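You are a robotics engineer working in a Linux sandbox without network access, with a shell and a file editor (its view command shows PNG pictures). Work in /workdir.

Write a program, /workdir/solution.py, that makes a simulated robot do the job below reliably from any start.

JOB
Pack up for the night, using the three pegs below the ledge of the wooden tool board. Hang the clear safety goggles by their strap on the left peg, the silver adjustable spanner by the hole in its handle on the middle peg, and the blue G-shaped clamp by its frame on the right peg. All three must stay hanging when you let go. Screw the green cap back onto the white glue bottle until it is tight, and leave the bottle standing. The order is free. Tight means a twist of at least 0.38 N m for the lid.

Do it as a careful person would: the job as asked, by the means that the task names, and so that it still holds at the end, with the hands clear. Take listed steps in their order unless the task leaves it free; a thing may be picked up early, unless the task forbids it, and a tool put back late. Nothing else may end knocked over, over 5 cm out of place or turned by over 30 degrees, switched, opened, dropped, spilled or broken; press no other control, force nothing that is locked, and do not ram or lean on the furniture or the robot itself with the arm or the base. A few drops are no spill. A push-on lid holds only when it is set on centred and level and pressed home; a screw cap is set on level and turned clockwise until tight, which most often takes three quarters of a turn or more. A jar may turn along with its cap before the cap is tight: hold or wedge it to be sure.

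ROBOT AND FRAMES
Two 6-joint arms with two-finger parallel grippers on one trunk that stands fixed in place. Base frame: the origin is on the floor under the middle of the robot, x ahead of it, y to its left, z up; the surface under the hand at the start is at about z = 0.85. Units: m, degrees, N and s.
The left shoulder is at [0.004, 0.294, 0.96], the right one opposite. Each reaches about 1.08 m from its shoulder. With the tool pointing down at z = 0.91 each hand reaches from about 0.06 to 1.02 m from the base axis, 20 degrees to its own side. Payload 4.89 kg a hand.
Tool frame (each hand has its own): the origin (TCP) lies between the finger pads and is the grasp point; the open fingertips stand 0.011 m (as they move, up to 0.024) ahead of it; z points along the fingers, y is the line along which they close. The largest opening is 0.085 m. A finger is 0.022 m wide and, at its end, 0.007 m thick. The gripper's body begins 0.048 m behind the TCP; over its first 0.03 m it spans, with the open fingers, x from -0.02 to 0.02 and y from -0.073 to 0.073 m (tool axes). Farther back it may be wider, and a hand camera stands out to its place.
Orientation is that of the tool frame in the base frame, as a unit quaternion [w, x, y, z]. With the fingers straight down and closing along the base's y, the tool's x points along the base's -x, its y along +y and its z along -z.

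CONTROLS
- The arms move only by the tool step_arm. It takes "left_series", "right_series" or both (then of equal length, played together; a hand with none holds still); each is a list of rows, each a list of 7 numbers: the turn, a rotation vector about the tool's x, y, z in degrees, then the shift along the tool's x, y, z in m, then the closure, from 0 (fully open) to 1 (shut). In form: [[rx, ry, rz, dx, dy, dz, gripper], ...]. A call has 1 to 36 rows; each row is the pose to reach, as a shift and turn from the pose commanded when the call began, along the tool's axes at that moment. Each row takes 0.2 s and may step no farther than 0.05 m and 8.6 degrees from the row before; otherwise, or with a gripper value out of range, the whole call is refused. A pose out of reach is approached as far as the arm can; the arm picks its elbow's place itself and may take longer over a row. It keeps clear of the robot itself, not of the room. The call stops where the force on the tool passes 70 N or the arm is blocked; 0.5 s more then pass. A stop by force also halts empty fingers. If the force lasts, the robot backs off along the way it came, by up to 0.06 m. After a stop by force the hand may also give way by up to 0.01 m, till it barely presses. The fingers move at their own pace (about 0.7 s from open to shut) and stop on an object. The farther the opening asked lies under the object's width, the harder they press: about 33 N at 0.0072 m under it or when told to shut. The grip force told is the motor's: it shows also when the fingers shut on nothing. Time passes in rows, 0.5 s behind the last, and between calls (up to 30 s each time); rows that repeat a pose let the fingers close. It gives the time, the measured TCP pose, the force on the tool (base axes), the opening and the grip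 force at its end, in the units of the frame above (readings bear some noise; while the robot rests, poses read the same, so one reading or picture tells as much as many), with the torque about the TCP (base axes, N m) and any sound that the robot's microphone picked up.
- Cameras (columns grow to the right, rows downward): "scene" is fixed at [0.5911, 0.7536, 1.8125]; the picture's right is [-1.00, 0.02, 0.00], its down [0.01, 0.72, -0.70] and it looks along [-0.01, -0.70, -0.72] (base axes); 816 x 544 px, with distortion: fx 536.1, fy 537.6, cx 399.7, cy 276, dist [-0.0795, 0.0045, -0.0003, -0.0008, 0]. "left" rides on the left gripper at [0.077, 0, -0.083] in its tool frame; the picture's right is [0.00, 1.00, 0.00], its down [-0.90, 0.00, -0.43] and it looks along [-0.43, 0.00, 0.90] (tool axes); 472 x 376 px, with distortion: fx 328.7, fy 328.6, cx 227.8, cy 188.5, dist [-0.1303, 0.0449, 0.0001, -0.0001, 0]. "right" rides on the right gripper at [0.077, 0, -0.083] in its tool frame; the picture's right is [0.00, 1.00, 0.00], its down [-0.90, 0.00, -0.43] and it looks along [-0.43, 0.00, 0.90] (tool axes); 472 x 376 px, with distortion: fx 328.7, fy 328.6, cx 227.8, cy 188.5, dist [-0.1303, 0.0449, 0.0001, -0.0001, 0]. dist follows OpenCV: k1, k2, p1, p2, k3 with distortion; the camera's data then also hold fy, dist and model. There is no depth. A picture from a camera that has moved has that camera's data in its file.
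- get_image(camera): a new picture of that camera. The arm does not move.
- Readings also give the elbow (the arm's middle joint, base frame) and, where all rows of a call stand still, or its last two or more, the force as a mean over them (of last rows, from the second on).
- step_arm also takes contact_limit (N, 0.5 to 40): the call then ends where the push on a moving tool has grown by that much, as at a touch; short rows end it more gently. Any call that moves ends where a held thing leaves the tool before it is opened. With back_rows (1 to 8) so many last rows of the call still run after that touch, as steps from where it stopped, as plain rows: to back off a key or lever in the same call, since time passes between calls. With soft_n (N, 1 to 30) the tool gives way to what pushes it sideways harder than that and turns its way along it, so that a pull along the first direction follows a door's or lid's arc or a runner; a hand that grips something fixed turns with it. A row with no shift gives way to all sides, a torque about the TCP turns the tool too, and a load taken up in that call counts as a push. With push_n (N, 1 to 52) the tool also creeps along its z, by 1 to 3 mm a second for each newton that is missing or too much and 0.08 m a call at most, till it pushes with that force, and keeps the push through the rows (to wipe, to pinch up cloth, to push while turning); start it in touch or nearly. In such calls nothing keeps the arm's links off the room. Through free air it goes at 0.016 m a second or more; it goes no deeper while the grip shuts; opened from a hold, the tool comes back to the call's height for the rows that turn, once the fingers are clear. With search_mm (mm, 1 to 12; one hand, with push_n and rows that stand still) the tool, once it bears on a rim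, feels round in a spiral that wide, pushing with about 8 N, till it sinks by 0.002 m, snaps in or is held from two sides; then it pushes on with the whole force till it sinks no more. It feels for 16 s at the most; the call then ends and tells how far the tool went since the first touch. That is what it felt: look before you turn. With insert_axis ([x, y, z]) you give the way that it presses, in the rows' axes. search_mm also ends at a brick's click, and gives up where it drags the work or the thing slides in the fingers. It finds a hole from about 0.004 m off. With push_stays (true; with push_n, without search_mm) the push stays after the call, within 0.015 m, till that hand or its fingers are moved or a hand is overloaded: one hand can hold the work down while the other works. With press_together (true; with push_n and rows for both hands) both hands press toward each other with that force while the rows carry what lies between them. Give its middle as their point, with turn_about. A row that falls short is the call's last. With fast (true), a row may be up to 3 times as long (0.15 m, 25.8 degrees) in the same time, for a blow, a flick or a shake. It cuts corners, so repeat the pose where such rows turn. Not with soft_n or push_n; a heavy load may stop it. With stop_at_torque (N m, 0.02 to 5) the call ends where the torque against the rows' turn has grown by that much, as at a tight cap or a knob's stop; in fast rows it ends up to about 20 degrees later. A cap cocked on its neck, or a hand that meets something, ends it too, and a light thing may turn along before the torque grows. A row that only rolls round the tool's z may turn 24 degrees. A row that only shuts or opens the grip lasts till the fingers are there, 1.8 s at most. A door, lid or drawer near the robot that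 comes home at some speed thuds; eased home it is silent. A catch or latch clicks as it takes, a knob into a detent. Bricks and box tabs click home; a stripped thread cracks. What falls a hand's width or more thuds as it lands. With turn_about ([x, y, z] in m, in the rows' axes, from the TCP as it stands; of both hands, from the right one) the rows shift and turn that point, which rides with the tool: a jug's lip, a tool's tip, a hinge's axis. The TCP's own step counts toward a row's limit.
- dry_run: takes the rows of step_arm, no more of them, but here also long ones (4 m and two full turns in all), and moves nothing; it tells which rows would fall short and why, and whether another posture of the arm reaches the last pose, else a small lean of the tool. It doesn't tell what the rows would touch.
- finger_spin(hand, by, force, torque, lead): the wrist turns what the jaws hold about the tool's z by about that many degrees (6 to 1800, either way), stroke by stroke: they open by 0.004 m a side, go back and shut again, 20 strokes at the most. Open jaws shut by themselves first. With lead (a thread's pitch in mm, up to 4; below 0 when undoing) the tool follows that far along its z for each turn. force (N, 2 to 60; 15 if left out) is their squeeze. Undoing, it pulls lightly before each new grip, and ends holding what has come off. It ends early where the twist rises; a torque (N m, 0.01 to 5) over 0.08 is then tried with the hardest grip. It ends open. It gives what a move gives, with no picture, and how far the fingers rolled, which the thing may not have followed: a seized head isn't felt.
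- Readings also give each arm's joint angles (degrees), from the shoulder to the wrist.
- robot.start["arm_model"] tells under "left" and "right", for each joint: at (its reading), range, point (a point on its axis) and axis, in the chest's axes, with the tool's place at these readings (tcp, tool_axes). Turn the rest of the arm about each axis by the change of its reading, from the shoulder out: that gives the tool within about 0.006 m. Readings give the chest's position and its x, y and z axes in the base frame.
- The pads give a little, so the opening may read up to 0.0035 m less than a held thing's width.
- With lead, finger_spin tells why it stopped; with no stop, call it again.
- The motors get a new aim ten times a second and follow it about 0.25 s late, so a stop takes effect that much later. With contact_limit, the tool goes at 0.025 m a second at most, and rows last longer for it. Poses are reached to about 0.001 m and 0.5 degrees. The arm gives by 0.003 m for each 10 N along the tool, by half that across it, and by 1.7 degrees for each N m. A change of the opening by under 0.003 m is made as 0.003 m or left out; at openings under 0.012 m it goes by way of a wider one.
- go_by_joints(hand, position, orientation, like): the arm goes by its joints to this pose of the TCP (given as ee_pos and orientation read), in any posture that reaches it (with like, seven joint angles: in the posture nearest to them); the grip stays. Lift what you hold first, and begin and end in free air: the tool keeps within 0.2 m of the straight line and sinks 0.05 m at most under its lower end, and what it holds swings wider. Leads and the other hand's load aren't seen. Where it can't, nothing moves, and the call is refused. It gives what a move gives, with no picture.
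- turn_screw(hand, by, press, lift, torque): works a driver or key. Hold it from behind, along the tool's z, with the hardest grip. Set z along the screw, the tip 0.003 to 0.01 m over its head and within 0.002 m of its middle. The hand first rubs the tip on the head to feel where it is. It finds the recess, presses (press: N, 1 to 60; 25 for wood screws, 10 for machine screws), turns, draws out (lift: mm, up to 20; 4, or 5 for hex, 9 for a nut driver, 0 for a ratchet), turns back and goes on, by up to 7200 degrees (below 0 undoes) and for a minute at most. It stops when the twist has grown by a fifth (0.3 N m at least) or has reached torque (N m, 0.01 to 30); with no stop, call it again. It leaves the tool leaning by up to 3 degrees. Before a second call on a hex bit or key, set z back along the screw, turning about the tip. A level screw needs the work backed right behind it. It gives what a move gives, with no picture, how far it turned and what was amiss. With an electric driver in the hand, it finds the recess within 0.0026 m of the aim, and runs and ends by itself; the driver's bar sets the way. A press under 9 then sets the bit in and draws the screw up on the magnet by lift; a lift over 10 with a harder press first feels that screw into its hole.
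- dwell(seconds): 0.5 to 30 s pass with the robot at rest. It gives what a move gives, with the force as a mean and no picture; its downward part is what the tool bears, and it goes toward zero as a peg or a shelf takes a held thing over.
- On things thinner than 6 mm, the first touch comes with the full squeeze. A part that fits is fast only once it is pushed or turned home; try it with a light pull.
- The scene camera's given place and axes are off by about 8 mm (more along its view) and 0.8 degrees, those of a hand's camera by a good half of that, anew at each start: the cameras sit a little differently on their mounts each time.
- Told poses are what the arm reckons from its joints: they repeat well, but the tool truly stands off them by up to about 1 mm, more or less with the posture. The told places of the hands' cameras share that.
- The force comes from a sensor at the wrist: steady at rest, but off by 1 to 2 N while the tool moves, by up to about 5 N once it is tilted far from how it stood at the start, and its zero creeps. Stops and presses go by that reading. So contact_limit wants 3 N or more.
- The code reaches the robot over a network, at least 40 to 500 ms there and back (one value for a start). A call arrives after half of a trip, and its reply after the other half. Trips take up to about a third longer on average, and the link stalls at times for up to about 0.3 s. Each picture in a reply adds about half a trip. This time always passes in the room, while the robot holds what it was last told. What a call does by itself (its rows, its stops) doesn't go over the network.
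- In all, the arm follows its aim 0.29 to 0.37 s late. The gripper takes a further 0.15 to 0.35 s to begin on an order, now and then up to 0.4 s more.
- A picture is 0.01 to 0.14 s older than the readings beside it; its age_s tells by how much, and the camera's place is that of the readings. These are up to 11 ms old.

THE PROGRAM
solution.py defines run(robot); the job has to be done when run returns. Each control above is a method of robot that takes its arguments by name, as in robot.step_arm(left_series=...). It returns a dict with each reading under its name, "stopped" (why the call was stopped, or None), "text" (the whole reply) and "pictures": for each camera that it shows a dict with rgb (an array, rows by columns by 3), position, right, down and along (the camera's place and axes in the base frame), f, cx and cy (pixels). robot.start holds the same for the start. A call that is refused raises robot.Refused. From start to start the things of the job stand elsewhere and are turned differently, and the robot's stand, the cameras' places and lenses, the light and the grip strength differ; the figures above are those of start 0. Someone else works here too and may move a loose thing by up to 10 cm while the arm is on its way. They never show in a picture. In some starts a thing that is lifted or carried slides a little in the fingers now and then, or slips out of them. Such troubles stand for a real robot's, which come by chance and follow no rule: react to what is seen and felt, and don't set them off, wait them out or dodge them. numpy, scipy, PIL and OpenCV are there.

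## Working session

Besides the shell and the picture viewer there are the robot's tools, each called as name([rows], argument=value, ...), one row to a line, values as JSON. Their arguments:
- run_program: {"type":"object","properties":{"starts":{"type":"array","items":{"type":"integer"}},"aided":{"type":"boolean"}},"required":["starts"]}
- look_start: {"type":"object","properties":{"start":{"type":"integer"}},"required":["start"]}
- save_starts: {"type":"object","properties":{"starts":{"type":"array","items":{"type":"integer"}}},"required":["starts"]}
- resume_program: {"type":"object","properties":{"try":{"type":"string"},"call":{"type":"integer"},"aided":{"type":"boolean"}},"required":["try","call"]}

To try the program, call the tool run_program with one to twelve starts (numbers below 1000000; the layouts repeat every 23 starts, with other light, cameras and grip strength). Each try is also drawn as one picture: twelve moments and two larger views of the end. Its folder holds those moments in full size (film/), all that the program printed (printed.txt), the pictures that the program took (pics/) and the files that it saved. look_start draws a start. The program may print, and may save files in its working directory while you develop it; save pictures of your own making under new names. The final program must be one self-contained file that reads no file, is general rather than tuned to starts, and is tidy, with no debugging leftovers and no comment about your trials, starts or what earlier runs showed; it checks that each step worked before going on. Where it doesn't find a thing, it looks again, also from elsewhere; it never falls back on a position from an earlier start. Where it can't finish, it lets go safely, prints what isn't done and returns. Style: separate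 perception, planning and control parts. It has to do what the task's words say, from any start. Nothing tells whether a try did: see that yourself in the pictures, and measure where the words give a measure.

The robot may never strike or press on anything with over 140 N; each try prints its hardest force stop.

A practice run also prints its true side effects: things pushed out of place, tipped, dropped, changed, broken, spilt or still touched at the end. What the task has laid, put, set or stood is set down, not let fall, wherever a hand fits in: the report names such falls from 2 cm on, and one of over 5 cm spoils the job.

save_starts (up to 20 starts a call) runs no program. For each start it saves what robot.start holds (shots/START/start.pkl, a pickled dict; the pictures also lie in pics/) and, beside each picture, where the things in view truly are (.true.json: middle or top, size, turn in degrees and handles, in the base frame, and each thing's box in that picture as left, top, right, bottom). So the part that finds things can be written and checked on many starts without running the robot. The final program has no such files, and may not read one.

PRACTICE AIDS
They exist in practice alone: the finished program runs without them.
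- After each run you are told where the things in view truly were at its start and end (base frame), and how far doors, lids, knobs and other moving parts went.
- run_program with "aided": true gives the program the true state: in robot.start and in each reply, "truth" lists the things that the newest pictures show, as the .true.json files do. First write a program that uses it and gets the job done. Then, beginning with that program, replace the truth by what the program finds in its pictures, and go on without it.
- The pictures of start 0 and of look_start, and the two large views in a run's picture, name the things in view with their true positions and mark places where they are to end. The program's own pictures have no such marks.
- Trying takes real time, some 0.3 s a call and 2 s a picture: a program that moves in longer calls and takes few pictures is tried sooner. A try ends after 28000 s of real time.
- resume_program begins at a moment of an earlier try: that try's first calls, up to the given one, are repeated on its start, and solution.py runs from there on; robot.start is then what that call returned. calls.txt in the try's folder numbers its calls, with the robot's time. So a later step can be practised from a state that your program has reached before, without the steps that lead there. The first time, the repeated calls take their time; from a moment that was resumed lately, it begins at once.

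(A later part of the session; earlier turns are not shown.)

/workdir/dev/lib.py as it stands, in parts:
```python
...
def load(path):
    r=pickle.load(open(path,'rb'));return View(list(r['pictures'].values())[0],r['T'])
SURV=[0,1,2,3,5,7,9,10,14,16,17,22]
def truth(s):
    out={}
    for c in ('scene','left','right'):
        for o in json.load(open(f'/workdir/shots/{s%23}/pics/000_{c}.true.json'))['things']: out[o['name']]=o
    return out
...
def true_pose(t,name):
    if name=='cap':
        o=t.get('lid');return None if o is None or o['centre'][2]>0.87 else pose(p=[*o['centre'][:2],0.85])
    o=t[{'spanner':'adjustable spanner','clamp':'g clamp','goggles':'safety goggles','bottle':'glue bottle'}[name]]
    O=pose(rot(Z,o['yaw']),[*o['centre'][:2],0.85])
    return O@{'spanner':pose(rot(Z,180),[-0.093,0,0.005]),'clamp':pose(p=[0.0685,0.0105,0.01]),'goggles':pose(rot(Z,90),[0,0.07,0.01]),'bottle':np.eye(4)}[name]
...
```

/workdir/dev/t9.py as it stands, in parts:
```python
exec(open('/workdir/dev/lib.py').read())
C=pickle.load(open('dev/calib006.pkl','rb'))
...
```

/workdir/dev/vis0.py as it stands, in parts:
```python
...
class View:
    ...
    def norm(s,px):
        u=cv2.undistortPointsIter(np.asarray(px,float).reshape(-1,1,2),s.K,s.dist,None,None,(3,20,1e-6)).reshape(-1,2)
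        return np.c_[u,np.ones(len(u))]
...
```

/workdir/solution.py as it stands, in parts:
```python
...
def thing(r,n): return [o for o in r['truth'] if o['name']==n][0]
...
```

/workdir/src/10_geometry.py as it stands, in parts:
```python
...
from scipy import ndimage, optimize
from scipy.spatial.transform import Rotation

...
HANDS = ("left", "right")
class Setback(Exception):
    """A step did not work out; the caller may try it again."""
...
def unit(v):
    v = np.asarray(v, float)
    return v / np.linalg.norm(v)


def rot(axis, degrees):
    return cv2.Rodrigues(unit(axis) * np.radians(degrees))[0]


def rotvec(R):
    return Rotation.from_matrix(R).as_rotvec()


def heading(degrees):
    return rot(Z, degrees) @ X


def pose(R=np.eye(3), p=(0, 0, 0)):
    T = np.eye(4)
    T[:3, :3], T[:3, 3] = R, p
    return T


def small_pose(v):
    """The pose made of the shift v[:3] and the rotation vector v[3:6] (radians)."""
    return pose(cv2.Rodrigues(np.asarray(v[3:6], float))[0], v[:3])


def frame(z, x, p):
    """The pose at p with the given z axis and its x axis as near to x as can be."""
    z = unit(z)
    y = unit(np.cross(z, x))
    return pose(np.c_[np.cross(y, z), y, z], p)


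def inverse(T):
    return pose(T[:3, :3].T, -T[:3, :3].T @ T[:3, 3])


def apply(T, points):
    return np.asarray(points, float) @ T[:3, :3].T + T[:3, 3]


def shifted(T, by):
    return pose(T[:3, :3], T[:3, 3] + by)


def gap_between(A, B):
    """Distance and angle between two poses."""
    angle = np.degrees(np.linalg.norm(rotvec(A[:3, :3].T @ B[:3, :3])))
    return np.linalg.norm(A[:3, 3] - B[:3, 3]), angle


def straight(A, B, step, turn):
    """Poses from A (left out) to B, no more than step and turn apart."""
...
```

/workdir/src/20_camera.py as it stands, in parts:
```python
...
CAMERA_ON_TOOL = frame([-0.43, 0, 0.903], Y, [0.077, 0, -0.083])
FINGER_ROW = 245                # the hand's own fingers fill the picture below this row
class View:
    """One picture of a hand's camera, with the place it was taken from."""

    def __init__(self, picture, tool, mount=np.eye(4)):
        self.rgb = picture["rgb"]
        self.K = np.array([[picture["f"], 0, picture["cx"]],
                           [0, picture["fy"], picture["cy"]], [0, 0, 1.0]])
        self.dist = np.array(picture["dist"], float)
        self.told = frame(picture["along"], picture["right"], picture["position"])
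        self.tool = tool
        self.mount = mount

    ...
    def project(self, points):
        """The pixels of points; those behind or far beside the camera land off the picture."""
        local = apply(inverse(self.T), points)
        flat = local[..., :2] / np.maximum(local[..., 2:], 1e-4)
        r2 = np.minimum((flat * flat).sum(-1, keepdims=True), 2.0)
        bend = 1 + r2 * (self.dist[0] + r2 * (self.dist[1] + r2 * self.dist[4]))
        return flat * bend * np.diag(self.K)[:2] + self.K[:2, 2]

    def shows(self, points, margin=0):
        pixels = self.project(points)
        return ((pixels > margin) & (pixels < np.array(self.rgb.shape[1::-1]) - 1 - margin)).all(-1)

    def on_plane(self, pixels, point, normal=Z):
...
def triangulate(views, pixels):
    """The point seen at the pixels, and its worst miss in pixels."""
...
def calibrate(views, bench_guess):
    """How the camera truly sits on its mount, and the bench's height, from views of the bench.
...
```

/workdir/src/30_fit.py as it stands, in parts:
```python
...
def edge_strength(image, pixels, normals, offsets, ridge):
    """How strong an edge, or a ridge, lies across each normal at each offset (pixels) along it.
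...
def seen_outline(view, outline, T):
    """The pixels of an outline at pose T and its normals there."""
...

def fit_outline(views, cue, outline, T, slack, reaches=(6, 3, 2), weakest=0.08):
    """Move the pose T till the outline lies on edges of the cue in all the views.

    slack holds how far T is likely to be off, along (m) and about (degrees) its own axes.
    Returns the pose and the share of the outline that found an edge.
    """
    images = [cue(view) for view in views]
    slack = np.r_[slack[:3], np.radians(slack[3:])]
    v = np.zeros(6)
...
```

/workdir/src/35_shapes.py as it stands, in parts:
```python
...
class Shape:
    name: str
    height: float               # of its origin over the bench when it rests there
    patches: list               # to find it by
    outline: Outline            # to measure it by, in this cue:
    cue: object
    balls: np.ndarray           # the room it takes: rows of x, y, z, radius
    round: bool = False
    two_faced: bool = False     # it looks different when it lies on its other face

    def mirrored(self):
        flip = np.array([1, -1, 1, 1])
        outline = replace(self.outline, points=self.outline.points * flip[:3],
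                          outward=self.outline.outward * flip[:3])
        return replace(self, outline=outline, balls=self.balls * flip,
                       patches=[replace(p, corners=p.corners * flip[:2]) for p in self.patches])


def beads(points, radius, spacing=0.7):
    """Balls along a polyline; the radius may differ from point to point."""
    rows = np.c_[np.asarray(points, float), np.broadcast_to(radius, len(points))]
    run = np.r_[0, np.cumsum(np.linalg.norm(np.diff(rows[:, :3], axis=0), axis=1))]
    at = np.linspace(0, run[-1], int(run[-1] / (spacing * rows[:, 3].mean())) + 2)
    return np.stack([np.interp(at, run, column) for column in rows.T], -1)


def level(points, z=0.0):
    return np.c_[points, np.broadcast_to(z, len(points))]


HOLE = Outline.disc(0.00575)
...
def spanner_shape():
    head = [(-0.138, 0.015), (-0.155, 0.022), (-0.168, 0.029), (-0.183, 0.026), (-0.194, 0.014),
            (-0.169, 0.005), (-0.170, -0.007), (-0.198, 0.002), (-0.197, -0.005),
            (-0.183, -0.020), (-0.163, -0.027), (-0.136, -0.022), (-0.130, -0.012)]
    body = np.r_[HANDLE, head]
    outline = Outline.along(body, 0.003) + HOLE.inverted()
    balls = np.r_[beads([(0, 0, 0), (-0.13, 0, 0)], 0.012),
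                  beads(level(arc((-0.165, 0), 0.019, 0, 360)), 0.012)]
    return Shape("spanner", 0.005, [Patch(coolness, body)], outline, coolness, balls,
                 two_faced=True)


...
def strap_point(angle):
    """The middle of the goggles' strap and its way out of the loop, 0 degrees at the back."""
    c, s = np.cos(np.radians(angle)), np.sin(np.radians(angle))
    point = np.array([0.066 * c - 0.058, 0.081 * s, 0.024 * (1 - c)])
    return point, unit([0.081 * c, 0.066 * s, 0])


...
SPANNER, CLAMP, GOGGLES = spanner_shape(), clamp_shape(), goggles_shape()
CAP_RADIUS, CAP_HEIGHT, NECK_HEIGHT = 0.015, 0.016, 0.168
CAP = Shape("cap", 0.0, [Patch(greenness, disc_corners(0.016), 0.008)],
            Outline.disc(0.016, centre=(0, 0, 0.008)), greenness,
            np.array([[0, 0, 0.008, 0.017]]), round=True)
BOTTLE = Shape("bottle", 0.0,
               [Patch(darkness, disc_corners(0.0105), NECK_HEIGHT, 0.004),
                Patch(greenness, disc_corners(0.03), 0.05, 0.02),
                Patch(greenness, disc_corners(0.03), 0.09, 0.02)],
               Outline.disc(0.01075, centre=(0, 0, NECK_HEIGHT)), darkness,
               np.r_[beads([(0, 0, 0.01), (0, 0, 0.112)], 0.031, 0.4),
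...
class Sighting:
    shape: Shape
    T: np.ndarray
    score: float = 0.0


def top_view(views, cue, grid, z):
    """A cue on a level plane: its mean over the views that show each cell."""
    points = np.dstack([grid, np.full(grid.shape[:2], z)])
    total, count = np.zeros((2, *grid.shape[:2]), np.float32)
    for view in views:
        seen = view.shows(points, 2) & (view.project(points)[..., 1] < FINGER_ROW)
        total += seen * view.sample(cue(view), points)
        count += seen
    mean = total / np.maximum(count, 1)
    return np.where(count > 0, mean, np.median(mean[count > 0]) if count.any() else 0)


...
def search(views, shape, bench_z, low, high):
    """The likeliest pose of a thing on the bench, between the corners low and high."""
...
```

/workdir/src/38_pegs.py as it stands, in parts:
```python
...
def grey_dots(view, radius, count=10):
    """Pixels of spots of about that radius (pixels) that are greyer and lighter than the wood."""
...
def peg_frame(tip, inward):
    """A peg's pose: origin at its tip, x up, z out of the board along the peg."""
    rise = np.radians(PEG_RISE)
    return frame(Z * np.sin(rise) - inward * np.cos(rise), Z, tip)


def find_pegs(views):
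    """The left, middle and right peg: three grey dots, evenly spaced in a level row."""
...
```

```bash
cd /workdir; python - <<'E'
f=open('/workdir/src/30_fit.py').read()
f=f[:f.index('def fit_outline')]+'''def fit_outline(views, cue, outline, T, slack, reaches=(6, 3, 2), pivot=None, weakest=0.08):
    """Move the pose T till the outline lies on edges of the cue in all the views.

    slack holds how far T is likely to be off, along (m) and about (degrees) the axes of the
    pivot, or its own. Returns the pose and the share of the visible outline that found an edge.
    """
    images = [cue(view) for view in views]
    slack = np.r_[slack[:3], np.radians(slack[3:])]
    pivot = T if pivot is None else pivot

    def moved(v):
        return pivot @ small_pose(v * slack) @ inverse(pivot) @ T

    def misses(v):
        points = apply(moved(v), outline.points)
        return np.concatenate([((view.project(points) - pixels) * normals).sum(1)
                               for view, (pixels, normals) in zip(views, targets)])

    v = np.zeros(6)
    for reach in reaches:
        offsets = np.arange(-reach, reach + 0.01, 0.25)
        targets, visible, peaks = [], [], []
        for view, image in zip(views, images):
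            pixels, normals = seen_outline(view, outline, moved(v))
            strength = edge_strength(image, pixels, normals, offsets, outline.ridge)
            best = (strength * np.exp(-0.3 * (offsets / reach) ** 2)).argmax(1)
            targets.append((pixels + normals * offsets[best, None], normals))
            visible.extend(view.shows(apply(moved(v), outline.points)))
            peaks.extend(strength[np.arange(len(best)), best])
        weights = np.clip(np.array(peaks) / weakest - 0.5, 0, 1) * visible
        v = optimize.least_squares(lambda v: np.r_[weights * misses(v), v], v,
                                   loss="cauchy", f_scale=max(reach / 3, 0.7), max_nfev=15).x
    found = (np.abs(misses(v)) < 0.65 * reaches[-1]) & (weights > 0.5)
    return moved(v), found.sum() / max(sum(visible), 15)
'''
open('/workdir/src/30_fit.py','w').write(f)
f=open('/workdir/src/20_camera.py').read()
f=f.replace('''    def shows(self, points, margin=0):
        pixels = self.project(points)
        return ((pixels > margin) & (pixels < np.array(self.rgb.shape[1::-1]) - 1 - margin)).all(-1)
''','''    def shows(self, points):
        pixels = self.project(points)
        return ((pixels > 2) & (pixels < [self.rgb.shape[1] - 3, FINGER_ROW])).all(-1)
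''')
f=f.replace("def __init__(self, picture, tool, mount=np.eye(4)):","def __init__(self, picture, mount):").replace("        self.tool = tool\n","        self.tool = self.told @ inverse(CAMERA_ON_TOOL)\n")
open('/workdir/src/20_camera.py','w').write(f)
f=open('/workdir/src/35_shapes.py').read()
f=f.replace("view.shows(points, 2) & (view.project(points)[..., 1] < FINGER_ROW)","view.shows(points)")
f=f.replace("outline, coolness, balls,\n                 two_faced=True)","outline, contrast, balls,\n                 two_faced=True)")
f=f.replace('''    two_faced: bool = False     # it looks different when it lies on its other face
''','''    two_faced: bool = False     # it looks different when it lies on its other face
    flipped: bool = False
''').replace("balls=self.balls * flip,\n","balls=self.balls * flip, flipped=True,\n")
f=f.replace('''    score: float = 0.0

''','''    score: float = 0.0

    @property
    def balls(self):
        return placed(self.T, self.shape.balls)

    @property
    def middle(self):
        return self.balls[:, :3].mean(0)

''')
f=f.replace('''def level(points''','''def placed(T, balls):
    return np.c_[apply(T, balls[:, :3]), balls[:, 3]]


def level(points''')
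open('/workdir/src/35_shapes.py','w').write(f)
f=open('/workdir/dev/lib.py').read()
f=f.replace("return View(list(r['pictures'].values())[0],r['T'])","return View(list(r['pictures'].values())[0],r.get('mount',np.eye(4)))")
open('/workdir/dev/lib.py','w').write(f)
f=open('/workdir/src/10_geometry.py').read()
f=f.replace("from scipy.spatial.transform","from scipy.spatial.distance import cdist\nfrom scipy.spatial.transform")
open('/workdir/src/10_geometry.py','w').write(f)
E
cat > src/40_measure.py <<'E'


# ======================================================================================
# Perception: measuring things that have been found
# ======================================================================================

def measure_on_bench(views, sighting):
    """The sighting made exact; its score is now the share of its outline that was seen."""
    shape = sighting.shape
    pivot = pose(p=sighting.middle)
    T, share = fit_outline(views, shape.cue, shape.outline, sighting.T,
                           [0.006, 0.006, 0, 0, 0, 0 if shape.round else 6], (12, 6, 3, 3), pivot)
    return Sighting(shape, T, share)


def measure_in_hand(view, shape, grasp):
    """The tool's pose in the frame of the thing it holds, which may have slid between the pads."""
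    T, share = fit_outline([view], shape.cue, shape.outline, view.tool @ inverse(grasp),
                           [0.004, 0.001, 0.001, 0.5, 3, 1], (20, 10, 5, 3, 3), view.tool)
    return inverse(T) @ view.tool, share


def measure_hole(view, grasp):
    """The middle of the held spanner's hole, in the camera's frame."""
    T, share = fit_outline([view], contrast, HOLE, view.tool @ inverse(grasp),
                           [0.002, 0.002, 0.0001, 0, 0, 0], (6, 3, 2))
    if share < 0.5:
        raise Setback("the spanner's hole is not to be seen")
    return apply(inverse(view.T), T[:3, 3])


def measure_peg(views, peg):
    """A peg's pose from close by."""
    pixels = []
    for view in views:
        expected = view.project(peg[:3, 3])
        radius = PEG_RADIUS * view.K[0, 0] / view.depth(peg[:3, 3])
        dots = [d for d in grey_dots(view, radius) if np.linalg.norm(d - expected) < 2 * radius]
        pixels.append(dots[0] if dots else expected)
    start = pose(peg[:3, :3], triangulate(views, pixels)[0])
    T, share = fit_outline(views, coolness, PEG_TIP, start, [0.003] * 3 + [0] * 3, (6, 3, 2))
    if share < 0.5:
        raise Setback("the peg's tip is not to be seen")
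    return T


def measure_hanging(view, shape, T):
    """Where a thing hangs that was let go at T, and the share of its outline that was seen."""
    return fit_outline([view], shape.cue, shape.outline, T,
                       [0.002, 0.004, 0.004, 6, 6, 8], (16, 8, 4, 3, 3))
E
cat > src/50_kinematics.py <<'E'


# ======================================================================================
# Planning: the arms and the room they take
# ======================================================================================

OPEN = 0.085
PARK = np.array([-15, -10, 85, 75, 90, 0.0])        # joint angles, out of the other arm's way
WRIST_BEHIND_TCP = 0.242


def fingertips(gap):
    """How far ahead of the TCP the fingertips stand at an opening."""
    return 0.011 + 0.057 * (np.sqrt(1 - ((gap / 2 - 0.005) / 0.057) ** 2) - 0.755)


def hand_balls(gap):
    """The room that the gripper and its camera take, in the tool's frame."""
    y, tip = gap / 2, fingertips(gap)
    finger = np.r_[*[beads([(x, y + 0.005, tip - 0.006), (x, y + 0.007, tip - 0.035)], 0.008)
                     for x in (-0.005, 0.005)],
                   beads([(0, y + 0.016, tip - 0.05), (0, 0.054, -0.075)], 0.019)]
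    return np.r_[finger, finger * [1, -1, 1, 1],
                 beads([(0, -0.018, -0.068), (0, 0.018, -0.068)], 0.022),
                 beads([(0, 0, -0.115), (0, 0, -0.2)], 0.04, 0.5),
                 beads([(-0.044, 0, -0.094), (-0.044, 0, -0.108)], 0.021),
                 beads([(0.05, 0, -0.118), (0.08, 0, -0.099)], (0.012, 0.02))]


def apart(some, others):
    """The least distance between two sets of balls."""
    if not len(some) or not len(others):
        return np.inf
    return (cdist(some[:, :3], others[:, :3]) - some[:, 3:] - others[:, 3]).min()


class Kinematics:
    """Forward and inverse kinematics of one arm, from the robot's own arm model."""

    MOVING = [0, 1, 3, 4, 5, 6]
    SEEDS = [(0, 10, 110, 120, 90, 0), (0, 30, 90, 200, 90, 0), (30, 30, 90, 110, 30, 0)]

    def __init__(self, start, hand):
        model = start["arm_model"][hand]
        chest = pose(np.array(start["chest axes"]).T, start["chest position"])
        self.zero = np.array(model["at"])[self.MOVING]
        self.limits = np.array(model["range"], float)[self.MOVING] + [2.5, -2.5]
        self.limits[2, 0], self.limits[4] = 14, (15, 165)       # away from the singular postures
        self.points = apply(chest, np.array(model["point"])[self.MOVING])
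        self.axes = [unit(chest[:3, :3] @ model["axis"][i]) for i in self.MOVING]
        axes = np.array(model["tool_axes"])
        self.tool = chest @ frame(axes[2], axes[0], model["tcp"])

    def chain(self, q):
        """The tool's pose, and a point on each joint's axis with that axis."""
        R, t, points, axes = np.eye(3), np.zeros(3), [], []
        for point, axis, angle in zip(self.points, self.axes, np.radians(q - self.zero)):
            points.append(R @ point + t)
            axes.append(R @ axis)
            turn = cv2.Rodrigues(axis * angle)[0]
            t, R = t + R @ (point - turn @ point), R @ turn
        return pose(R, t) @ self.tool, np.array(points), np.array(axes)

    def forward(self, q):
        return self.chain(q)[0]

    def solve(self, T, seed):
        """The joint angles nearest to the seed that reach T, limits aside, or None."""
        q = np.array(seed, float)
        for _ in range(30):
            F, points, axes = self.chain(q)
            error = np.r_[T[:3, 3] - F[:3, 3], 0.3 * rotvec(T[:3, :3] @ F[:3, :3].T)]
            if np.linalg.norm(error) < 1e-4:
                return q
            J = np.r_[np.cross(axes, F[:3, 3] - points).T, 0.3 * axes.T]
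            step = J.T @ np.linalg.solve(J @ J.T + 1e-5 * np.eye(6), error)
            q += np.degrees(step) * min(1.0, 0.3 / np.abs(step).max())
        return None

    def allows(self, q):
        return q is not None and ((q > self.limits[:, 0]) & (q < self.limits[:, 1])).all()

    def reach(self, T):
        """Joint angles within the limits that reach T, or None."""
        for seed in np.array(self.SEEDS, float):
            F, _, axes = self.chain(seed)
            seed[5] = np.degrees(rotvec(T[:3, :3] @ F[:3, :3].T) @ axes[5])
            q = self.solve(T, seed)
            if q is not None:
                middle = self.limits.mean(1)
                q = (q - middle + 180) % 360 - 180 + middle
                if self.allows(q):
                    return q
        return None

    def follow(self, poses, step=0.025):
        """Joint angles along straight lines through the poses, or None if they lead out of reach."""
        path = [self.reach(poses[0])]
        for A, B in zip(poses, poses[1:]):
            for T in straight(A, B, step, 10):
                if not self.allows(path[-1]):
                    return None
                path.append(self.solve(T, path[-1]))
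        return path if self.allows(path[-1]) else None

    def balls(self, q, carried):
        """The room taken by the upper arm, by the forearm and wrist, and by what the tool carries."""
        T, (base, shoulder, elbow, forearm, wrist, flange), _ = self.chain(q)
        centre = apply(T, [0, 0, -WRIST_BEHIND_TCP])
        upper = beads([base - 0.1 * Z, base, shoulder, elbow + shoulder - base, elbow], 0.066)
        lower = beads([elbow, forearm, wrist, wrist + 0.2 * (wrist - centre), centre,
                       centre + 0.2 * (centre - flange), flange + 0.2 * (centre - flange)], 0.047)
        return upper, lower, placed(T, carried)
E
cat > src/60_planning.py <<'E'


# ======================================================================================
# Planning: the room, and ways through it
# ======================================================================================

TRAVEL_HEIGHT = 0.27            # of the TCP over the bench: above all that stands on it
CARRY_HEIGHT = 0.34


@dataclass
class Room:
    """What is known of the surroundings."""

    bench_z: float
    pegs: list
    things: dict = field(default_factory=dict)          # the sightings of what is on the bench

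    # The bench is cluttered towards the board: (distance before the pegs, height kept over it).
    CLUTTER = [(9.0, 0.0), (0.43, 0.03), (0.33, 0.075), (0.06, 9.0)]

    def before_pegs(self, points):
        peg = self.pegs[1]
        return (points - peg[:3, 3]) @ unit(peg[:3, 2] * [1, 1, 0])

    def clearance(self, balls):
        """How far the balls keep off the bench, its clutter and the board."""
        ahead, height = self.before_pegs(balls[:, :3]), balls[:, 2] - self.bench_z
        return min((np.hypot(np.maximum(ahead - front, 0), np.maximum(height - top, 0))
                    - balls[:, 3]).min() for front, top in self.CLUTTER)

    def balls(self, but=()):
        return np.concatenate([np.zeros((0, 4))] + [sighting.balls for name, sighting
                                                    in self.things.items() if name not in but])

    def over(self, T, height):
        return shifted(T, (self.bench_z + height - T[2, 3]) * Z)


def clearance(kinematics, path, carried, obstacles, room=None):
    """How far an arm keeps off the obstacles, itself and (if given) the room along a path."""
    least = np.inf
    for q in path:
        upper, lower, tool = kinematics.balls(q, carried)
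        moving = np.r_[lower, tool]
        least = min(least, apart(np.r_[upper, moving], obstacles), apart(tool, upper),
                    room.clearance(moving) if room else np.inf)
    return least


def joint_path(stops):
    """Joint angles in small steps from each stop to the next."""
    path = [stops[0]]
    for a, b in zip(stops, stops[1:]):
        path.extend(np.linspace(a, b, int(np.abs(b - a).max() / 1.5) + 2)[1:])
    return path


def plan_route(kinematics, start, goal, carried, obstacles, room):
    """Joint angles that lead clear of everything from start to goal."""
    def raised(q, by):
        higher = kinematics.solve(shifted(kinematics.forward(q), by * Z), q)
        return higher if kinematics.allows(higher) else q

    def free(path):
        return clearance(kinematics, path, carried, obstacles, room)

    wanted = min(0.04, 0.8 * free([start, goal]))
    detours = [[], [raised(goal, 0.1)], [raised(start, 0.1)],
               [raised(start, 0.1), raised(goal, 0.1)], [raised(start, 0.2), raised(goal, 0.2)],
               [raised(start, 0.1), np.r_[PARK[:5], (start[5] + goal[5]) / 2], raised(goal, 0.1)]]
    paths = [joint_path([start, *detour, goal]) for detour in detours]
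    margins = []
    for path in paths:
        margins.append(free(path[::2]))
        if margins[-1] >= wanted > 0:
            return path
    if max(margins) < 0.004:
        raise Setback("there is no free way for the arm")
    return paths[np.argmax(margins)]


def camera_pose(target, distance, along, up):
    """The tool's pose that has its camera look along a direction at the target."""
    along = unit(along)
    return frame(along, np.cross(along, up), target - distance * along) @ inverse(CAMERA_ON_TOOL)


def looking_down(point, height, yaw):
    """The pose of the upright tool that shows the point well above the fingers, from that height."""
    camera = CAMERA_ON_TOOL[:3, 3]
    return frame(-Z, heading(yaw),
                 point + (height + camera[2]) * Z + (0.27 * height - camera[0]) * heading(yaw))


def survey_poses(side, bench_z):
    """Where a hand (side: 1 left, -1 right) looks first: at the board, and at its half of the bench.

    The views of the bench go round it, which is what tells how the camera sits on its mount.
    """
    board = []
    for x, y, z in ((0.55, 0.2, 1.25), (0.58, 0.02, 1.2), (0.66, 0.14, 1.28)):
        along = np.array([1.0 - x, 0, 1.22 - z])
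        board.append(camera_pose(np.array([1.0, side * y, 1.22]), 1.0 - x, along, -Z))
    bench = []
    for x, y, yaw, tilt in ((0.42, 0.2, 290, 30), (0.42, 0.12, 250, 0), (0.46, 0.2, 180, 42),
                            (0.42, 0.3, 170, 5), (0.42, 0.25, 90, 20), (0.42, 0.2, 20, 5)):
        up = heading(side * yaw)
        along = -Z - np.tan(np.radians(tilt)) * up
        bench.append(camera_pose(np.array([x, side * y - 0.07, bench_z]), 0.445, along, up))
    return board, bench


# ======================================================================================
# Planning: grasps, and poses at the pegs
# ======================================================================================

@dataclass
class Handling:
    """How a thing is gripped and hung."""

    opening: float              # of the fingers round it
    widths: tuple               # least and most that they read when they hold it
    peg: int = 0
    depth: float = 0.0          # how far it goes onto the peg
    entry: tuple = (0, 0, 0)    # the middle of its opening, where the peg goes through
    pitch: float = 0.0          # how it leans from square to the peg when it hangs
    roll: float = 0.0           # and how it is turned round the peg


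HANDLING = {
    "goggles": Handling(0.034, (0.002, 0.009), 0, 0.034, (-0.022, 0, 0), pitch=-7),
    "spanner": Handling(0.04, (0.015, 0.026), 1, 0.03),
    "clamp": Handling(0.046, (0.018, 0.027), 2, 0.038, (-0.02, -0.006, 0), pitch=-3, roll=-4),
    "cap": Handling(0.05, (0.026, 0.033)),
    "bottle": Handling(OPEN, (0.053, 0.063)),
}


def grasps(shape, mount):
    """The tool's poses in a thing's frame, best first, with the fingertips on the bench."""
    def on_bench(z, x, point):
        z = unit(z)
        T = frame(z, x, [point[0], point[1], -shape.height])
        return shifted(T, -fingertips(HANDLING[shape.name].opening) * z)

    if shape.name == "spanner":
        # The hand leans so that its camera looks straight through the hole.
        T = on_bench(rot(Y, -7) @ -Z, X, [0, 0])
        return [shifted(T, -apply(T, (CAMERA_ON_TOOL @ mount)[:3, 3])[0] * X)]
    if shape.name == "clamp":
        y = -0.0275 if shape.flipped else 0.0275
        return [on_bench(-Z, X, [x, y]) for x in (-0.06, -0.07, -0.048, -0.038)]
    if shape.name == "goggles":
        found = []
        for angle in (43, -43, 55, -55, 33, -33):
            point, outward = strap_point(angle)
            towards_back = np.sign(angle) * np.cross(outward, Z)
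            found.append(on_bench(0.17 * outward - Z, towards_back, point + 0.003 * outward))
        return found
    return [on_bench(-Z, heading(yaw), [0, 0]) for yaw in range(0, 360, 15)]


def plan_pick(kinematics, mount, sighting, obstacles, room):
    """The grasp that keeps best clear of the obstacles, and that clearance. None if out of reach.

    The grasp is given twice: as the hand comes, and as it is once the pads have squared the thing.
    """
    shape, best = sighting.shape, None
    carried = hand_balls(HANDLING[shape.name].opening)
    for askew in (0, 8, -8):
        for rank, grasp in enumerate(grasps(shape, mount)):
            coming = pose(rot(Z, askew) @ grasp[:3, :3], grasp[:3, 3])
            T = sighting.T @ coming
            stops = [room.over(T, TRAVEL_HEIGHT), T]
            path = kinematics.follow(stops + [T @ QUARTER_TURN] if shape.round else stops)
            if path is None:
                continue
            margin = clearance(kinematics, path, carried, obstacles)
            worth = min(margin, 0.03) - (0.0002 if shape.round else 0.002) * rank
            if best is None or worth > best[0]:
                best = worth, margin, coming, grasp
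        if best and best[1] > PICK_MARGIN:
            break
    return best and best[1:]


PICK_MARGIN = 0.008
QUARTER_TURN = pose(rot(Z, 90))
STAND_OFF = 0.15


def plan_hang(kinematics, peg, shape, grasp):
    """The pose in which to hang a thing: as it hangs by itself, or as near as the arm can."""
    how = HANDLING[shape.name]
    natural = -how.roll if shape.flipped else how.roll
    options = itertools.product((0, 5, -5, 8, -8, 12, -12, 17, -17, 24, -24), (0, 4, -4, 8, -8))
    for roll, yaw in sorted(options, key=lambda option: abs(option[0]) + 3 * abs(option[1])):
        hung = peg @ pose(rot(X, yaw) @ rot(Y, how.pitch) @ rot(Z, natural + roll),
                          [0, 0, -how.depth])
        near = shifted(hung, (how.depth + 0.03) * peg[:3, 2])
        stops = [hung, hung @ pose(p=-entry_point(shape)), shifted(near, 0.03 * peg[:3, 1]),
                 shifted(near, -0.03 * peg[:3, 1]), shifted(hung, (how.depth + STAND_OFF) * peg[:3, 2])]
        if kinematics.follow([T @ grasp for T in stops], 0.1):
            return hung
    return None


def entry_point(shape):
    return np.array(HANDLING[shape.name].entry) * [1, -1 if shape.flipped else 1, 1]


def plan_bottle_hold(kinematics, places, obstacles, room):
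    """A hold from the side, camera underneath, that works with the bottle at each of the places.

    Returns the tool's poses at the first place: before the bottle, and round it.
    """
    best = None
    for yaw in range(0, 360, 10):
        z = heading(yaw) - np.tan(np.radians(25)) * Z
        holds = [frame(z, -Z, place + 0.088 * Z - 0.004 * unit(z)) for place in places]
        before = shifted(holds[0], -0.085 * heading(yaw))
        path = kinematics.follow([before, *holds, shifted(holds[-1], -0.085 * heading(yaw))], 0.05)
        if path is None:
            continue
        wrist_height = min(kinematics.chain(q)[1][3:5, 2].min() for q in path) - room.bench_z
        worth = (clearance(kinematics, path, hand_balls(OPEN), obstacles, room),
                 min(wrist_height, 0.2), -abs(path[0][2] - 90))
        worth = min(worth[0], 0.015) + 0.1 * worth[1] + 2e-5 * worth[2], worth[0]
        if worth[1] > 0.003 and (best is None or worth[0] > best[0]):
            best = worth[0], before, holds[0]
    if best is None:
        raise Setback("there is no room to take hold of the bottle")
    return best[1:]


def plan_bottle_place(room, blocked):
    """The nearest free place for the bottle that is out of the way of the balls in blocked."""
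    bottle, others = room.things["bottle"], room.balls(but=["bottle"])
    best = None
    for distance, yaw in itertools.product((0.02, 0.03, 0.045, 0.07, 0.1), range(0, 360, 15)):
        place = bottle.T[:3, 3] + distance * heading(yaw)
        way = np.linspace(bottle.T[:3, 3], place, 5)[2:]
        balls = [placed(pose(p=point), BOTTLE.balls) for point in way]
        margin = min(apart(balls[-1], blocked) - PICK_MARGIN, *(apart(b, others) for b in balls))
        worth = min(margin, 0.015) - 0.1 * distance - (distance > 0.05) * 0.008
        if margin > 0.004 and 0.48 < room.before_pegs(place) < 0.675:
            if best is None or worth > best[0]:
                best = worth, place
    if best is None:
        raise Setback("there is no free place to set the bottle aside")
    return best[1]
E
cat > src/70_arm.py <<'E'


# ======================================================================================
# Control: one arm
# ======================================================================================

@dataclass
class Load:
    """A thing in the fingers."""

    shape: Shape
    grasp: np.ndarray           # the tool's pose in the thing's frame
    source: np.ndarray          # the thing's pose where it was taken from


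class Arm:
    """Moves one arm and its fingers, and reads its sensors."""

    def __init__(self, robot, hand):
        self.robot, self.hand = robot, hand
        self.kinematics = Kinematics(robot.start, hand)
        self.mount = np.eye(4)
        self.bias = np.zeros(3)     # from the told pose to the one that the pictures are placed by
        self.opening = OPEN
        self.load = None
        self.read(robot.start)

    def read(self, reply):
        w, *xyz = reply[f"{self.hand}_orientation"]
        self.T = pose(Rotation.from_quat([*xyz, w]).as_matrix(),
                      reply[f"{self.hand}_ee_pos"] + self.bias)
        self.q = np.array(reply[f"{self.hand}_joint angles"])[Kinematics.MOVING]
        self.moment = np.array(reply[f"{self.hand}_moment"])
        self.gap = reply[f"{self.hand}_finger_gap"]

    def look(self):
        view = View(self.robot.get_image(camera=self.hand)["pictures"][self.hand], self.mount)
        self.bias = self.bias + view.tool[:3, 3] - self.T[:3, 3]
        self.T = view.tool
        self.robot.keep(view, self)  # DEV
        return view

    def wait(self, seconds=0.5):
        self.read(self.robot.dwell(seconds=seconds))

    def carried(self):
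        """The room that the hand and its load take, in the tool's frame."""
        balls = hand_balls(self.gap)
        return np.r_[balls, placed(inverse(self.load.grasp), self.load.shape.balls)] \
            if self.load else balls

    def balls(self):
        return np.concatenate(self.kinematics.balls(self.q, self.carried()))

    def holds(self, name):
        least, most = HANDLING[name].widths
        return least < self.gap < most

    def play(self, poses, **options):
        """Take the tool through the poses, one to a row. Returns why it stopped early, or None."""
        while poses:
            rows = []
            for T in poses[:36]:
                step = inverse(self.T) @ T
                turn = np.degrees(rotvec(step[:3, :3]))
                if np.linalg.norm(turn) > 165:
                    break
                rows.append([*turn.tolist(), *step[:3, 3].tolist(), float(1 - self.opening / OPEN)])
            poses = poses[len(rows):]
            reply = self.robot.step_arm(**{f"{self.hand}_series": rows}, **options)
            self.read(reply)
            if self.load and not self.holds(self.load.shape.name):
                raise Setback(f"the {self.load.shape.name} has slipped in the fingers")
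            if reply["stopped"]:
                if not options:
                    raise Setback(f"the {self.hand} arm was {reply['stopped']}")
                return reply["stopped"]
        return None

    def move(self, *stops, step=0.03):
        """Go in straight lines through the stops."""
        ends = [self.T, *stops]
        self.play([T for A, B in zip(ends, stops) for T in straight(A, B, step, 7.5)])

    def feel(self, goal, force=4.0, step=0.001):
        """Go slowly towards the goal; tells whether something was touched on the way."""
        return self.play(straight(self.T, goal, step, 2), contact_limit=force) is not None

    def follow(self, path):
        """Go along joint angles that lie close together."""
        poses, rows = [self.kinematics.forward(q) for q in path], [self.T]
        for here, further in zip(poses, poses[1:]):
            if len(straight(rows[-1], further, 0.04, 7.5)) > 1:
                rows.append(here)
        self.play([T for A, B in zip(rows, rows[1:] + poses[-1:]) for T in straight(A, B, 0.045, 8)])
        if np.abs(self.q - path[-1]).max() > 15:
            raise Setback(f"the {self.hand} arm did not get where it was sent")

    def grip(self, opening):
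        self.opening = float(np.clip(opening, 0, OPEN))
        self.play([self.T])

    def take(self, load, opening=0.0):
        self.grip(opening)
        if not self.holds(load.shape.name):
            raise Setback(f"the fingers missed the {load.shape.name}")
        self.load = load

    def release(self, opening):
        """Ease the fingers off the load, then open them wide."""
        self.load = None
        self.grip(self.gap + 0.008)
        self.grip(opening)
E
cat > src/80_job.py <<'E'


# ======================================================================================
# Control: the job
# ======================================================================================

BENCH_GUESS = 0.85
ATTEMPTS = 6
TIGHT, TWIST_AIMED_AT = 0.42, 0.52          # N m; tight is 0.38, and the reading has some noise
SHAPES = {shape.name: shape for shape in (BOTTLE, CAP, GOGGLES, SPANNER, CLAMP)}
LEAST_MATCH = {"bottle": 0.45, "cap": 0.7, "goggles": 0.4, "spanner": 0.5, "clamp": 0.55}
LEAST_OUTLINE = 0.45


class Job:
    def __init__(self, robot):
        self.robot = robot  # DEV
        self.arms = [Arm(robot, hand) for hand in HANDS]
        self.left, self.right = self.arms
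        self.room = None

    def other(self, arm):
        return self.right if arm is self.left else self.left

    def nearer_first(self, point):
        return self.arms if point[1] > 0 else self.arms[::-1]

    # ---- getting about ----------------------------------------------------------------

    def obstacles(self, arm, but=()):
        return np.r_[self.room.balls(but), self.other(arm).balls()]

    def travel_to_joints(self, arm, goal):
        if np.abs(arm.q - goal).max() > 1:
            arm.follow(plan_route(arm.kinematics, arm.q, goal, arm.carried(),
                                  self.obstacles(arm), self.room))

    def travel(self, arm, T):
        goal = arm.kinematics.reach(T)
        if goal is None:
            raise Setback(f"a pose is out of the {arm.hand} arm's reach")
        self.travel_to_joints(arm, goal)
        arm.move(T)

    def withdraw(self, arm):
        """Bring the hand straight back from the board, or straight up from the bench."""
        ahead = self.room.before_pegs(arm.T[:3, 3])
        if ahead < STAND_OFF - 0.01 and arm.T[2, 2] > -0.7:
            arm.move(shifted(arm.T, (STAND_OFF - ahead) * self.room.pegs[1][:3, 2]), step=0.01)
        elif arm.T[2, 3] < self.room.bench_z + TRAVEL_HEIGHT - 0.03:
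            arm.move(self.room.over(arm.T, TRAVEL_HEIGHT), step=0.02)

    def park(self, arm):
        self.withdraw(arm)
        self.travel_to_joints(arm, PARK)

    def engage(self, arm):
        """Give one arm the bench to itself."""
        self.park(self.other(arm))

    # ---- looking ----------------------------------------------------------------------

    def survey(self):
        """Calibrate both cameras, and find the bench, the pegs and the things."""
        board_views, bench_views, heights = [], [], []
        self.right.follow(joint_path([self.right.q, PARK]))
        for arm, side in zip(self.arms, (1, -1)):
            board, bench = survey_poses(side, BENCH_GUESS)
            views = []
            for T in board + bench:
                arm.follow(joint_path([arm.q, arm.kinematics.reach(T)]))
                views.append(arm.look())
            arm.follow(joint_path([arm.q, PARK]))
            arm.mount, height = calibrate(views[len(board):], BENCH_GUESS)
            for view in views:
                view.mount = arm.mount
            board_views += views[:len(board)]
            bench_views += views[len(board):]
            heights.append(height)
            self.robot.note("mount", arm.hand, arm.mount[:3, 3], height)  # DEV
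        self.room = Room(np.mean(heights), find_pegs(board_views))
        self.robot.note("pegs", [p[:3, 3] for p in self.room.pegs])  # DEV
        for name in SHAPES:
            self.recognise(name, bench_views, (0.15, -0.65), (0.7, 0.55))

    def recognise(self, name, views, low, high):
        """Note where the views show a thing between two corners; tells whether they do."""
        sighting = search(views, SHAPES[name], self.room.bench_z, low, high)
        self.robot.note("search", name, sighting.score, sighting.shape.flipped, T=sighting.T)  # DEV
        if sighting.score < LEAST_MATCH[name]:
            return False
        self.room.things[name] = measure_on_bench(views, sighting)
        self.robot.note("found", name, self.room.things[name].score, T=self.room.things[name].T)  # DEV
        return True

    def view_from_above(self, arm, point, height):
        yaw = np.degrees(np.arctan2(arm.T[1, 0], arm.T[0, 0])) if arm.T[2, 2] < -0.9 else 180
        for T in (looking_down(point, height, yaw), looking_down(point, height, 180)):
            goal = arm.kinematics.reach(T)
            if goal is not None:
                self.travel_to_joints(arm, goal)
                return arm.look()
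        return None

    def look_for(self, name, around=None):
        """Find a thing anew: round where it was, and failing that all over the bench."""
        last = self.room.things.get(name)
        around = last.middle if around is None and last else around
        areas = [] if around is None else [(around[:2] - 0.22, around[:2] + 0.22, [
            around[:2] + offset for offset in ((0.07, 0.06), (-0.07, 0.0), (0.03, -0.08))])]
        back = self.room.pegs[1][0, 3]
        for near, far in ((back - 0.78, back - 0.35), (back - 0.45, back + 0.05)):
            areas.append(((near, -0.7), (far, 0.65), [
                (near + depth, y) for y in (0.4, 0.15, -0.15, -0.4) for depth in (0.12, 0.27)]))
        for low, high, spots in areas:
            views = []
            for spot in spots:
                arm = self.nearer_first(spot if len(spots) > 3 else around)[0]
                self.engage(arm)
                self.withdraw(arm)
                views.append(self.view_from_above(arm, np.r_[spot, self.room.bench_z], 0.45))
            if self.recognise(name, [view for view in views if view], low, high):
                return
        self.room.things.pop(name, None)
        raise Setback(f"the {name} is nowhere to be seen")

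    def still_there(self, name, view):
        """Measure a thing afresh in a view; tells whether it is about where it was."""
        before = self.room.things[name]
        now = measure_on_bench([view], before)
        self.robot.note("still", name, now.score, np.linalg.norm(now.middle - before.middle), T=now.T)  # DEV
        if now.score < LEAST_OUTLINE or np.linalg.norm(now.middle - before.middle) > 0.012:
            return False
        self.room.things[name] = now
        return True

    def bottle_still_there(self, arm):
        neck = apply(self.room.things["bottle"].T, [0, 0, NECK_HEIGHT])
        view = self.view_from_above(arm, neck, 0.21)
        return view is not None and self.still_there("bottle", view)

    def check_bottle(self, arm):
        """Make sure where the bottle stands: it is tall, and easily knocked over."""
        for _ in range(3):
            if "bottle" in self.room.things and self.bottle_still_there(arm):
                return
            self.look_for("bottle")
            self.engage(arm)
        raise Setback("the bottle's neck is not to be seen")

    # ---- picking up and putting back --------------------------------------------------

    def choose_grasp(self, name, arms):
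        """The arm for a thing, with the clearance and the grasp that plan_pick gives it."""
        sighting, plans = self.room.things[name], []
        for arm in arms:
            plan = plan_pick(arm.kinematics, arm.mount, sighting, self.room.balls([name]), self.room)
            if plan and (name == "cap" or plan_hang(arm.kinematics, self.room.pegs[HANDLING[name].peg],
                                                    sighting.shape, plan[2]) is not None):
                plans.append((arm, *plan))
                if plan[0] > PICK_MARGIN and np.allclose(plan[1], plan[2]):
                    return plans[-1]
        if not plans:
            raise Setback(f"the {name} lies out of reach")
        return max(plans, key=lambda plan: plan[1])

    def come_down_to(self, name, arms):
        """Bring the open fingers to just above a thing, wherever it is by now."""
        for _ in range(ATTEMPTS):
            if name not in self.room.things:
                self.look_for(name)
            arm, margin, coming, grasp = self.choose_grasp(name, arms)
            self.engage(arm)
            bottle = self.room.things.get("bottle")
            if bottle is None or apart(bottle.balls, self.room.things[name].balls) < 0.2:
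                self.check_bottle(arm)
                arm, margin, coming, grasp = self.choose_grasp(name, arms)
                self.engage(arm)
            self.robot.note("plan", name, arm.hand, margin, np.allclose(coming, grasp))  # DEV
            T = self.room.things[name].T @ coming
            if margin < PICK_MARGIN and self.make_room(name, T, margin):
                continue
            arm.opening = HANDLING[name].opening
            self.travel(arm, self.room.over(T, TRAVEL_HEIGHT))
            for height in (0.11, 0.03, None):
                if not self.still_there(name, arm.look()):
                    break
                if height is None:
                    return arm, coming, grasp
                arm.move(shifted(self.room.things[name].T @ coming, height * Z), step=0.02)
            self.withdraw(arm)
            self.look_for(name)
        raise Setback(f"the {name} is never where it was seen")

    def make_room(self, name, T, margin):
        """Set the bottle aside if it is in the way of a grasp at T; tells whether it was."""
        turns = range(0, 91, 15) if SHAPES[name].round else [0]
        blocked = np.concatenate([placed(shifted(T @ pose(rot(Z, turn)), lift * Z),
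                                         hand_balls(HANDLING[name].opening))
                                  for turn in turns for lift in (0, 0.03, 0.06)])
        bottle = self.room.things["bottle"]
        if apart(blocked, bottle.balls) < PICK_MARGIN + 0.002:
            self.move_bottle(plan_bottle_place(self.room, blocked))
            return True
        if margin < 0:
            raise Setback(f"there is no room for the fingers round the {name}")
        return False

    def pick_up(self, name, arms):
        arm, coming, grasp = self.come_down_to(name, arms)
        sighting, how = self.room.things[name], HANDLING[name]
        T = sighting.T @ coming
        touched = arm.feel(shifted(T, 0.004 * Z), step=0.003) or arm.feel(shifted(T, -0.003 * Z))
        self.robot.note("touch", name, touched, arm.T[:3, 3] - T[:3, 3])  # DEV
        if arm.T[2, 3] > T[2, 3] + 0.006:
            raise Setback(f"the fingers came down on something beside the {name}")
        # The fingertips reach further as they shut, and have to stay off the bench.
        rise = fingertips(how.widths[0]) - fingertips(how.opening) + (0.001 if touched else 0.003)
        T = shifted(T, (arm.T[2, 3] + rise - T[2, 3]) * Z)
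        arm.move(T)
        if sighting.shape.round:
            # Shutting twice, a quarter turn apart, puts the cap on the tool's axis.
            arm.grip(2 * CAP_RADIUS - 0.001)
            arm.grip(how.opening)
            arm.move(T @ QUARTER_TURN)
            grasp = grasp @ QUARTER_TURN
        grasp = shifted(grasp, (rise if touched else rise - 0.003) * Z)
        arm.take(Load(sighting.shape, grasp, arm.T @ inverse(grasp)))
        self.robot.note("took", name, arm.gap)  # DEV
        del self.room.things[name]
        arm.move(shifted(arm.T, 0.03 * Z), step=0.008)
        arm.move(self.room.over(arm.T, CARRY_HEIGHT), step=0.025)
        return arm

    def put_back(self, arm):
        """Set the load down where it was taken from."""
        load, name = arm.load, arm.load.shape.name
        self.withdraw(arm)
        T = load.source @ load.grasp
        self.travel(arm, self.room.over(T, CARRY_HEIGHT))
        arm.move(shifted(T, 0.05 * Z))
        arm.feel(shifted(T, -0.004 * Z), step=0.002)
        arm.release(HANDLING[name].opening)
        self.room.things[name] = Sighting(load.shape, load.source)
        self.withdraw(arm)

    # ---- hanging ----------------------------------------------------------------------

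    def check_load(self, arm):
        """See how the load lies in the fingers by now; returns the view."""
        view = arm.look()
        grasp, share = measure_in_hand(view, arm.load.shape, arm.load.grasp)
        D = inverse(arm.load.grasp) @ grasp  # DEV
        self.robot.note("inhand", arm.load.shape.name, share, D[:3, 3], np.degrees(rotvec(D[:3, :3])), arm.gap, T=view.tool @ inverse(grasp))  # DEV
        if share < LEAST_OUTLINE:
            self.put_back(arm)
            raise Setback("the load does not lie in the fingers as it should")
        arm.load.grasp = grasp
        return view

    def plan_for_load(self, arm):
        load = arm.load
        peg = self.room.pegs[HANDLING[load.shape.name].peg]
        hung = plan_hang(arm.kinematics, peg, load.shape, load.grasp)
        if hung is None:
            self.put_back(arm)
            raise Setback("the peg is out of reach with this grasp")
        return peg, hung

    def hang(self, name):
        """Hang a thing on its peg, and see that it stays."""
        how = HANDLING[name]
        arm = next((arm for arm in self.arms if arm.load), None)
        arm = arm or self.pick_up(name, self.nearer_first(self.room.pegs[how.peg][:3, 3]))
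        shape = arm.load.shape
        for _ in range(2):
            peg, hung = self.plan_for_load(arm)
            away = shifted(hung, (how.depth + STAND_OFF) * peg[:3, 2]) @ arm.load.grasp
            self.robot.note("hang", name, arm.hand, np.degrees(rotvec((inverse(peg) @ hung)[:3, :3])), arm.kinematics.reach(hung @ arm.load.grasp))  # DEV
            self.travel(arm, shifted(away, 0.02 * peg[:3, 1]))
            before = arm.load.grasp
            self.check_load(arm)
            if gap_between(before, arm.load.grasp)[1] < 2:
                break
        if name == "spanner":
            hung = self.thread_spanner(arm, peg, hung)
        else:
            self.pass_over_peg(arm, peg, hung)
        start = arm.T
        if not arm.feel(shifted(hung @ arm.load.grasp, -0.012 * peg[:3, 0]), force=3.0):
            arm.move(start, step=0.005)
            raise Setback(f"the peg did not take the {name}")
        hung = arm.T @ inverse(arm.load.grasp)
        self.robot.note("lowered", name, apply(inverse(peg), hung[:3, 3]))  # DEV
        arm.release(how.opening + 0.01)
        arm.move(arm.T @ pose(p=[0, 0, -0.045]), step=0.006)
        arm.move(shifted(arm.T, 0.15 * peg[:3, 2] - 0.02 * Z))
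        self.check_hanging(arm, shape, hung, peg)

    def pass_over_peg(self, arm, peg, hung):
        """Pass a wide opening over the peg."""
        shape, grasp = arm.load.shape, arm.load.grasp
        T = hung @ pose(p=-entry_point(shape)) @ grasp
        arm.move(shifted(T, (HANDLING[shape.name].depth + 0.03) * peg[:3, 2]), step=0.02)
        self.check_load(arm)
        T = hung @ pose(p=-entry_point(shape)) @ arm.load.grasp
        arm.move(shifted(T, (HANDLING[shape.name].depth + 0.02) * peg[:3, 2]), step=0.01)
        if arm.feel(T, step=0.002) and gap_between(arm.T, T)[0] > 0.01:
            raise Setback(f"the {shape.name} met something on the way onto the peg")
        arm.move(shifted(arm.T, (hung @ pose(p=-entry_point(shape) * [0, 1, 1]))[:3, 3] * 0
                         + apply(hung, entry_point(shape) * [0.3, 1, 1]) - hung[:3, 3]), step=0.003)

    def thread_spanner(self, arm, peg, hung):
        """Thread the spanner's hole, which is hardly wider than the peg; returns its pose there."""
        depth, out = HANDLING["spanner"].depth, peg[:3, 2]
        for nudge in ((0, 0), (0, 0), (0.0007, 0), (-0.0007, 0), (0, 0.0007), (0, -0.0007)):
            views, holes = [], []
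            for side in (-1, 1):
                beside = shifted(hung, (depth + 0.03) * out + 0.028 * side * peg[:3, 1])
                arm.move(beside @ arm.load.grasp, step=0.015)
                arm.wait()
                views.append(self.check_load(arm))
                holes.append(measure_hole(views[-1], arm.load.grasp))
            tip = measure_peg(views, peg)
            self.robot.note("thread", holes, tip[:3, 3] - peg[:3, 3])  # DEV
            aim = apply(tip, [*nudge, 0.011])
            for _ in range(5):
                miss = aim - apply(arm.T @ CAMERA_ON_TOOL @ arm.mount, holes[-1])
                self.robot.note("miss", miss)  # DEV
                if np.linalg.norm(miss @ tip[:3, :2]) < 0.0003 and abs(miss @ out) < 0.002:
                    break
                arm.move(shifted(arm.T, miss), step=0.008)
                arm.look()
            start = shifted(arm.T, miss)
            blocked = (arm.feel(shifted(start, -0.02 * out), step=0.0007)
                       or arm.feel(shifted(start, -(0.011 + depth) * out), step=0.0015))
            went = (start[:3, 3] - arm.T[:3, 3]) @ out - 0.011
            self.robot.note("went", blocked, went)  # DEV
            if went > 0.6 * depth:
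                return arm.T @ inverse(arm.load.grasp)
            arm.move(shifted(arm.T, (went + 0.025) * out), step=0.004)
        raise Setback("the spanner's hole would not go onto the peg")

    def check_hanging(self, arm, shape, hung, peg):
        how = HANDLING[shape.name]
        natural = pose(peg[:3, :3] @ rot(Y, -PEG_RISE) @ rot(Z, -how.roll if shape.flipped else how.roll),
                       hung[:3, 3])
        for sideways in (0, 0.04):
            arm.move(shifted(arm.T, sideways * peg[:3, 1]))
            arm.wait(1.5)
            T, share = measure_hanging(arm.look(), shape, natural)
            self.robot.note("hanging", shape.name, share, apply(inverse(peg), T[:3, 3]), T=T)  # DEV
            if share > LEAST_OUTLINE and gap_between(T, hung)[0] < 0.025:
                return
        raise Setback(f"the {shape.name} did not stay on the peg")

    # ---- the bottle and its cap -------------------------------------------------------

    def grip_bottle(self, *places):
        """Take hold of the bottle with the left hand, while the right one watches it."""
        holder, watcher = self.left, self.right
        for _ in range(3):
            self.engage(watcher)
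            self.check_bottle(watcher)
            bottle = self.room.things["bottle"]
            before, hold = plan_bottle_hold(holder.kinematics, [bottle.T[:3, 3], *places],
                                            self.obstacles(holder, ["bottle"]), self.room)
            self.robot.note("hold", holder.kinematics.reach(hold))  # DEV
            holder.opening = OPEN
            self.travel(holder, before)
            if not self.still_there("bottle", watcher.look()):
                continue
            hold = shifted(hold, self.room.things["bottle"].T[:3, 3] - bottle.T[:3, 3])
            bottle = self.room.things["bottle"]
            if holder.feel(hold, step=0.004):
                holder.move(before, step=0.01)
                continue
            holder.grip(0.064)
            holder.take(Load(BOTTLE, inverse(bottle.T) @ holder.T, bottle.T), 0.05)
            self.robot.note("took", "bottle", holder.gap)  # DEV
            del self.room.things["bottle"]
            return
        raise Setback("the bottle is never where it was seen")

    def let_go_of_bottle(self):
        holder = self.left
        T = holder.T @ inverse(holder.load.grasp)
        self.room.things["bottle"] = Sighting(BOTTLE, pose(p=[*T[:2, 3], self.room.bench_z]))
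        holder.release(OPEN)
        holder.move(shifted(holder.T, -0.085 * unit(holder.T[:3, 2] * [1, 1, 0])), step=0.008)
        self.park(holder)

    def move_bottle(self, place):
        self.grip_bottle(place)
        holder = self.left
        there = shifted(holder.T, (place - holder.load.source[:3, 3]) * [1, 1, 0])
        self.robot.note("aside", there[:3, 3] - holder.T[:3, 3])  # DEV
        holder.move(shifted(holder.T, 0.006 * Z), shifted(there, 0.006 * Z), step=0.003)
        holder.feel(shifted(there, -0.004 * Z), force=3.0, step=0.0007)
        self.let_go_of_bottle()

    def find_neck(self, arm):
        """The middle of the held bottle's mouth. Seen from opposite sides, the camera's errors cancel."""
        bottle = Sighting(BOTTLE, self.left.load.source)
        above = bottle.T[:3, 3] + (NECK_HEIGHT + 0.075) * Z
        last = arm.kinematics.limits[5, 0] + 10
        q = arm.kinematics.reach(frame(-Z, -X, above))
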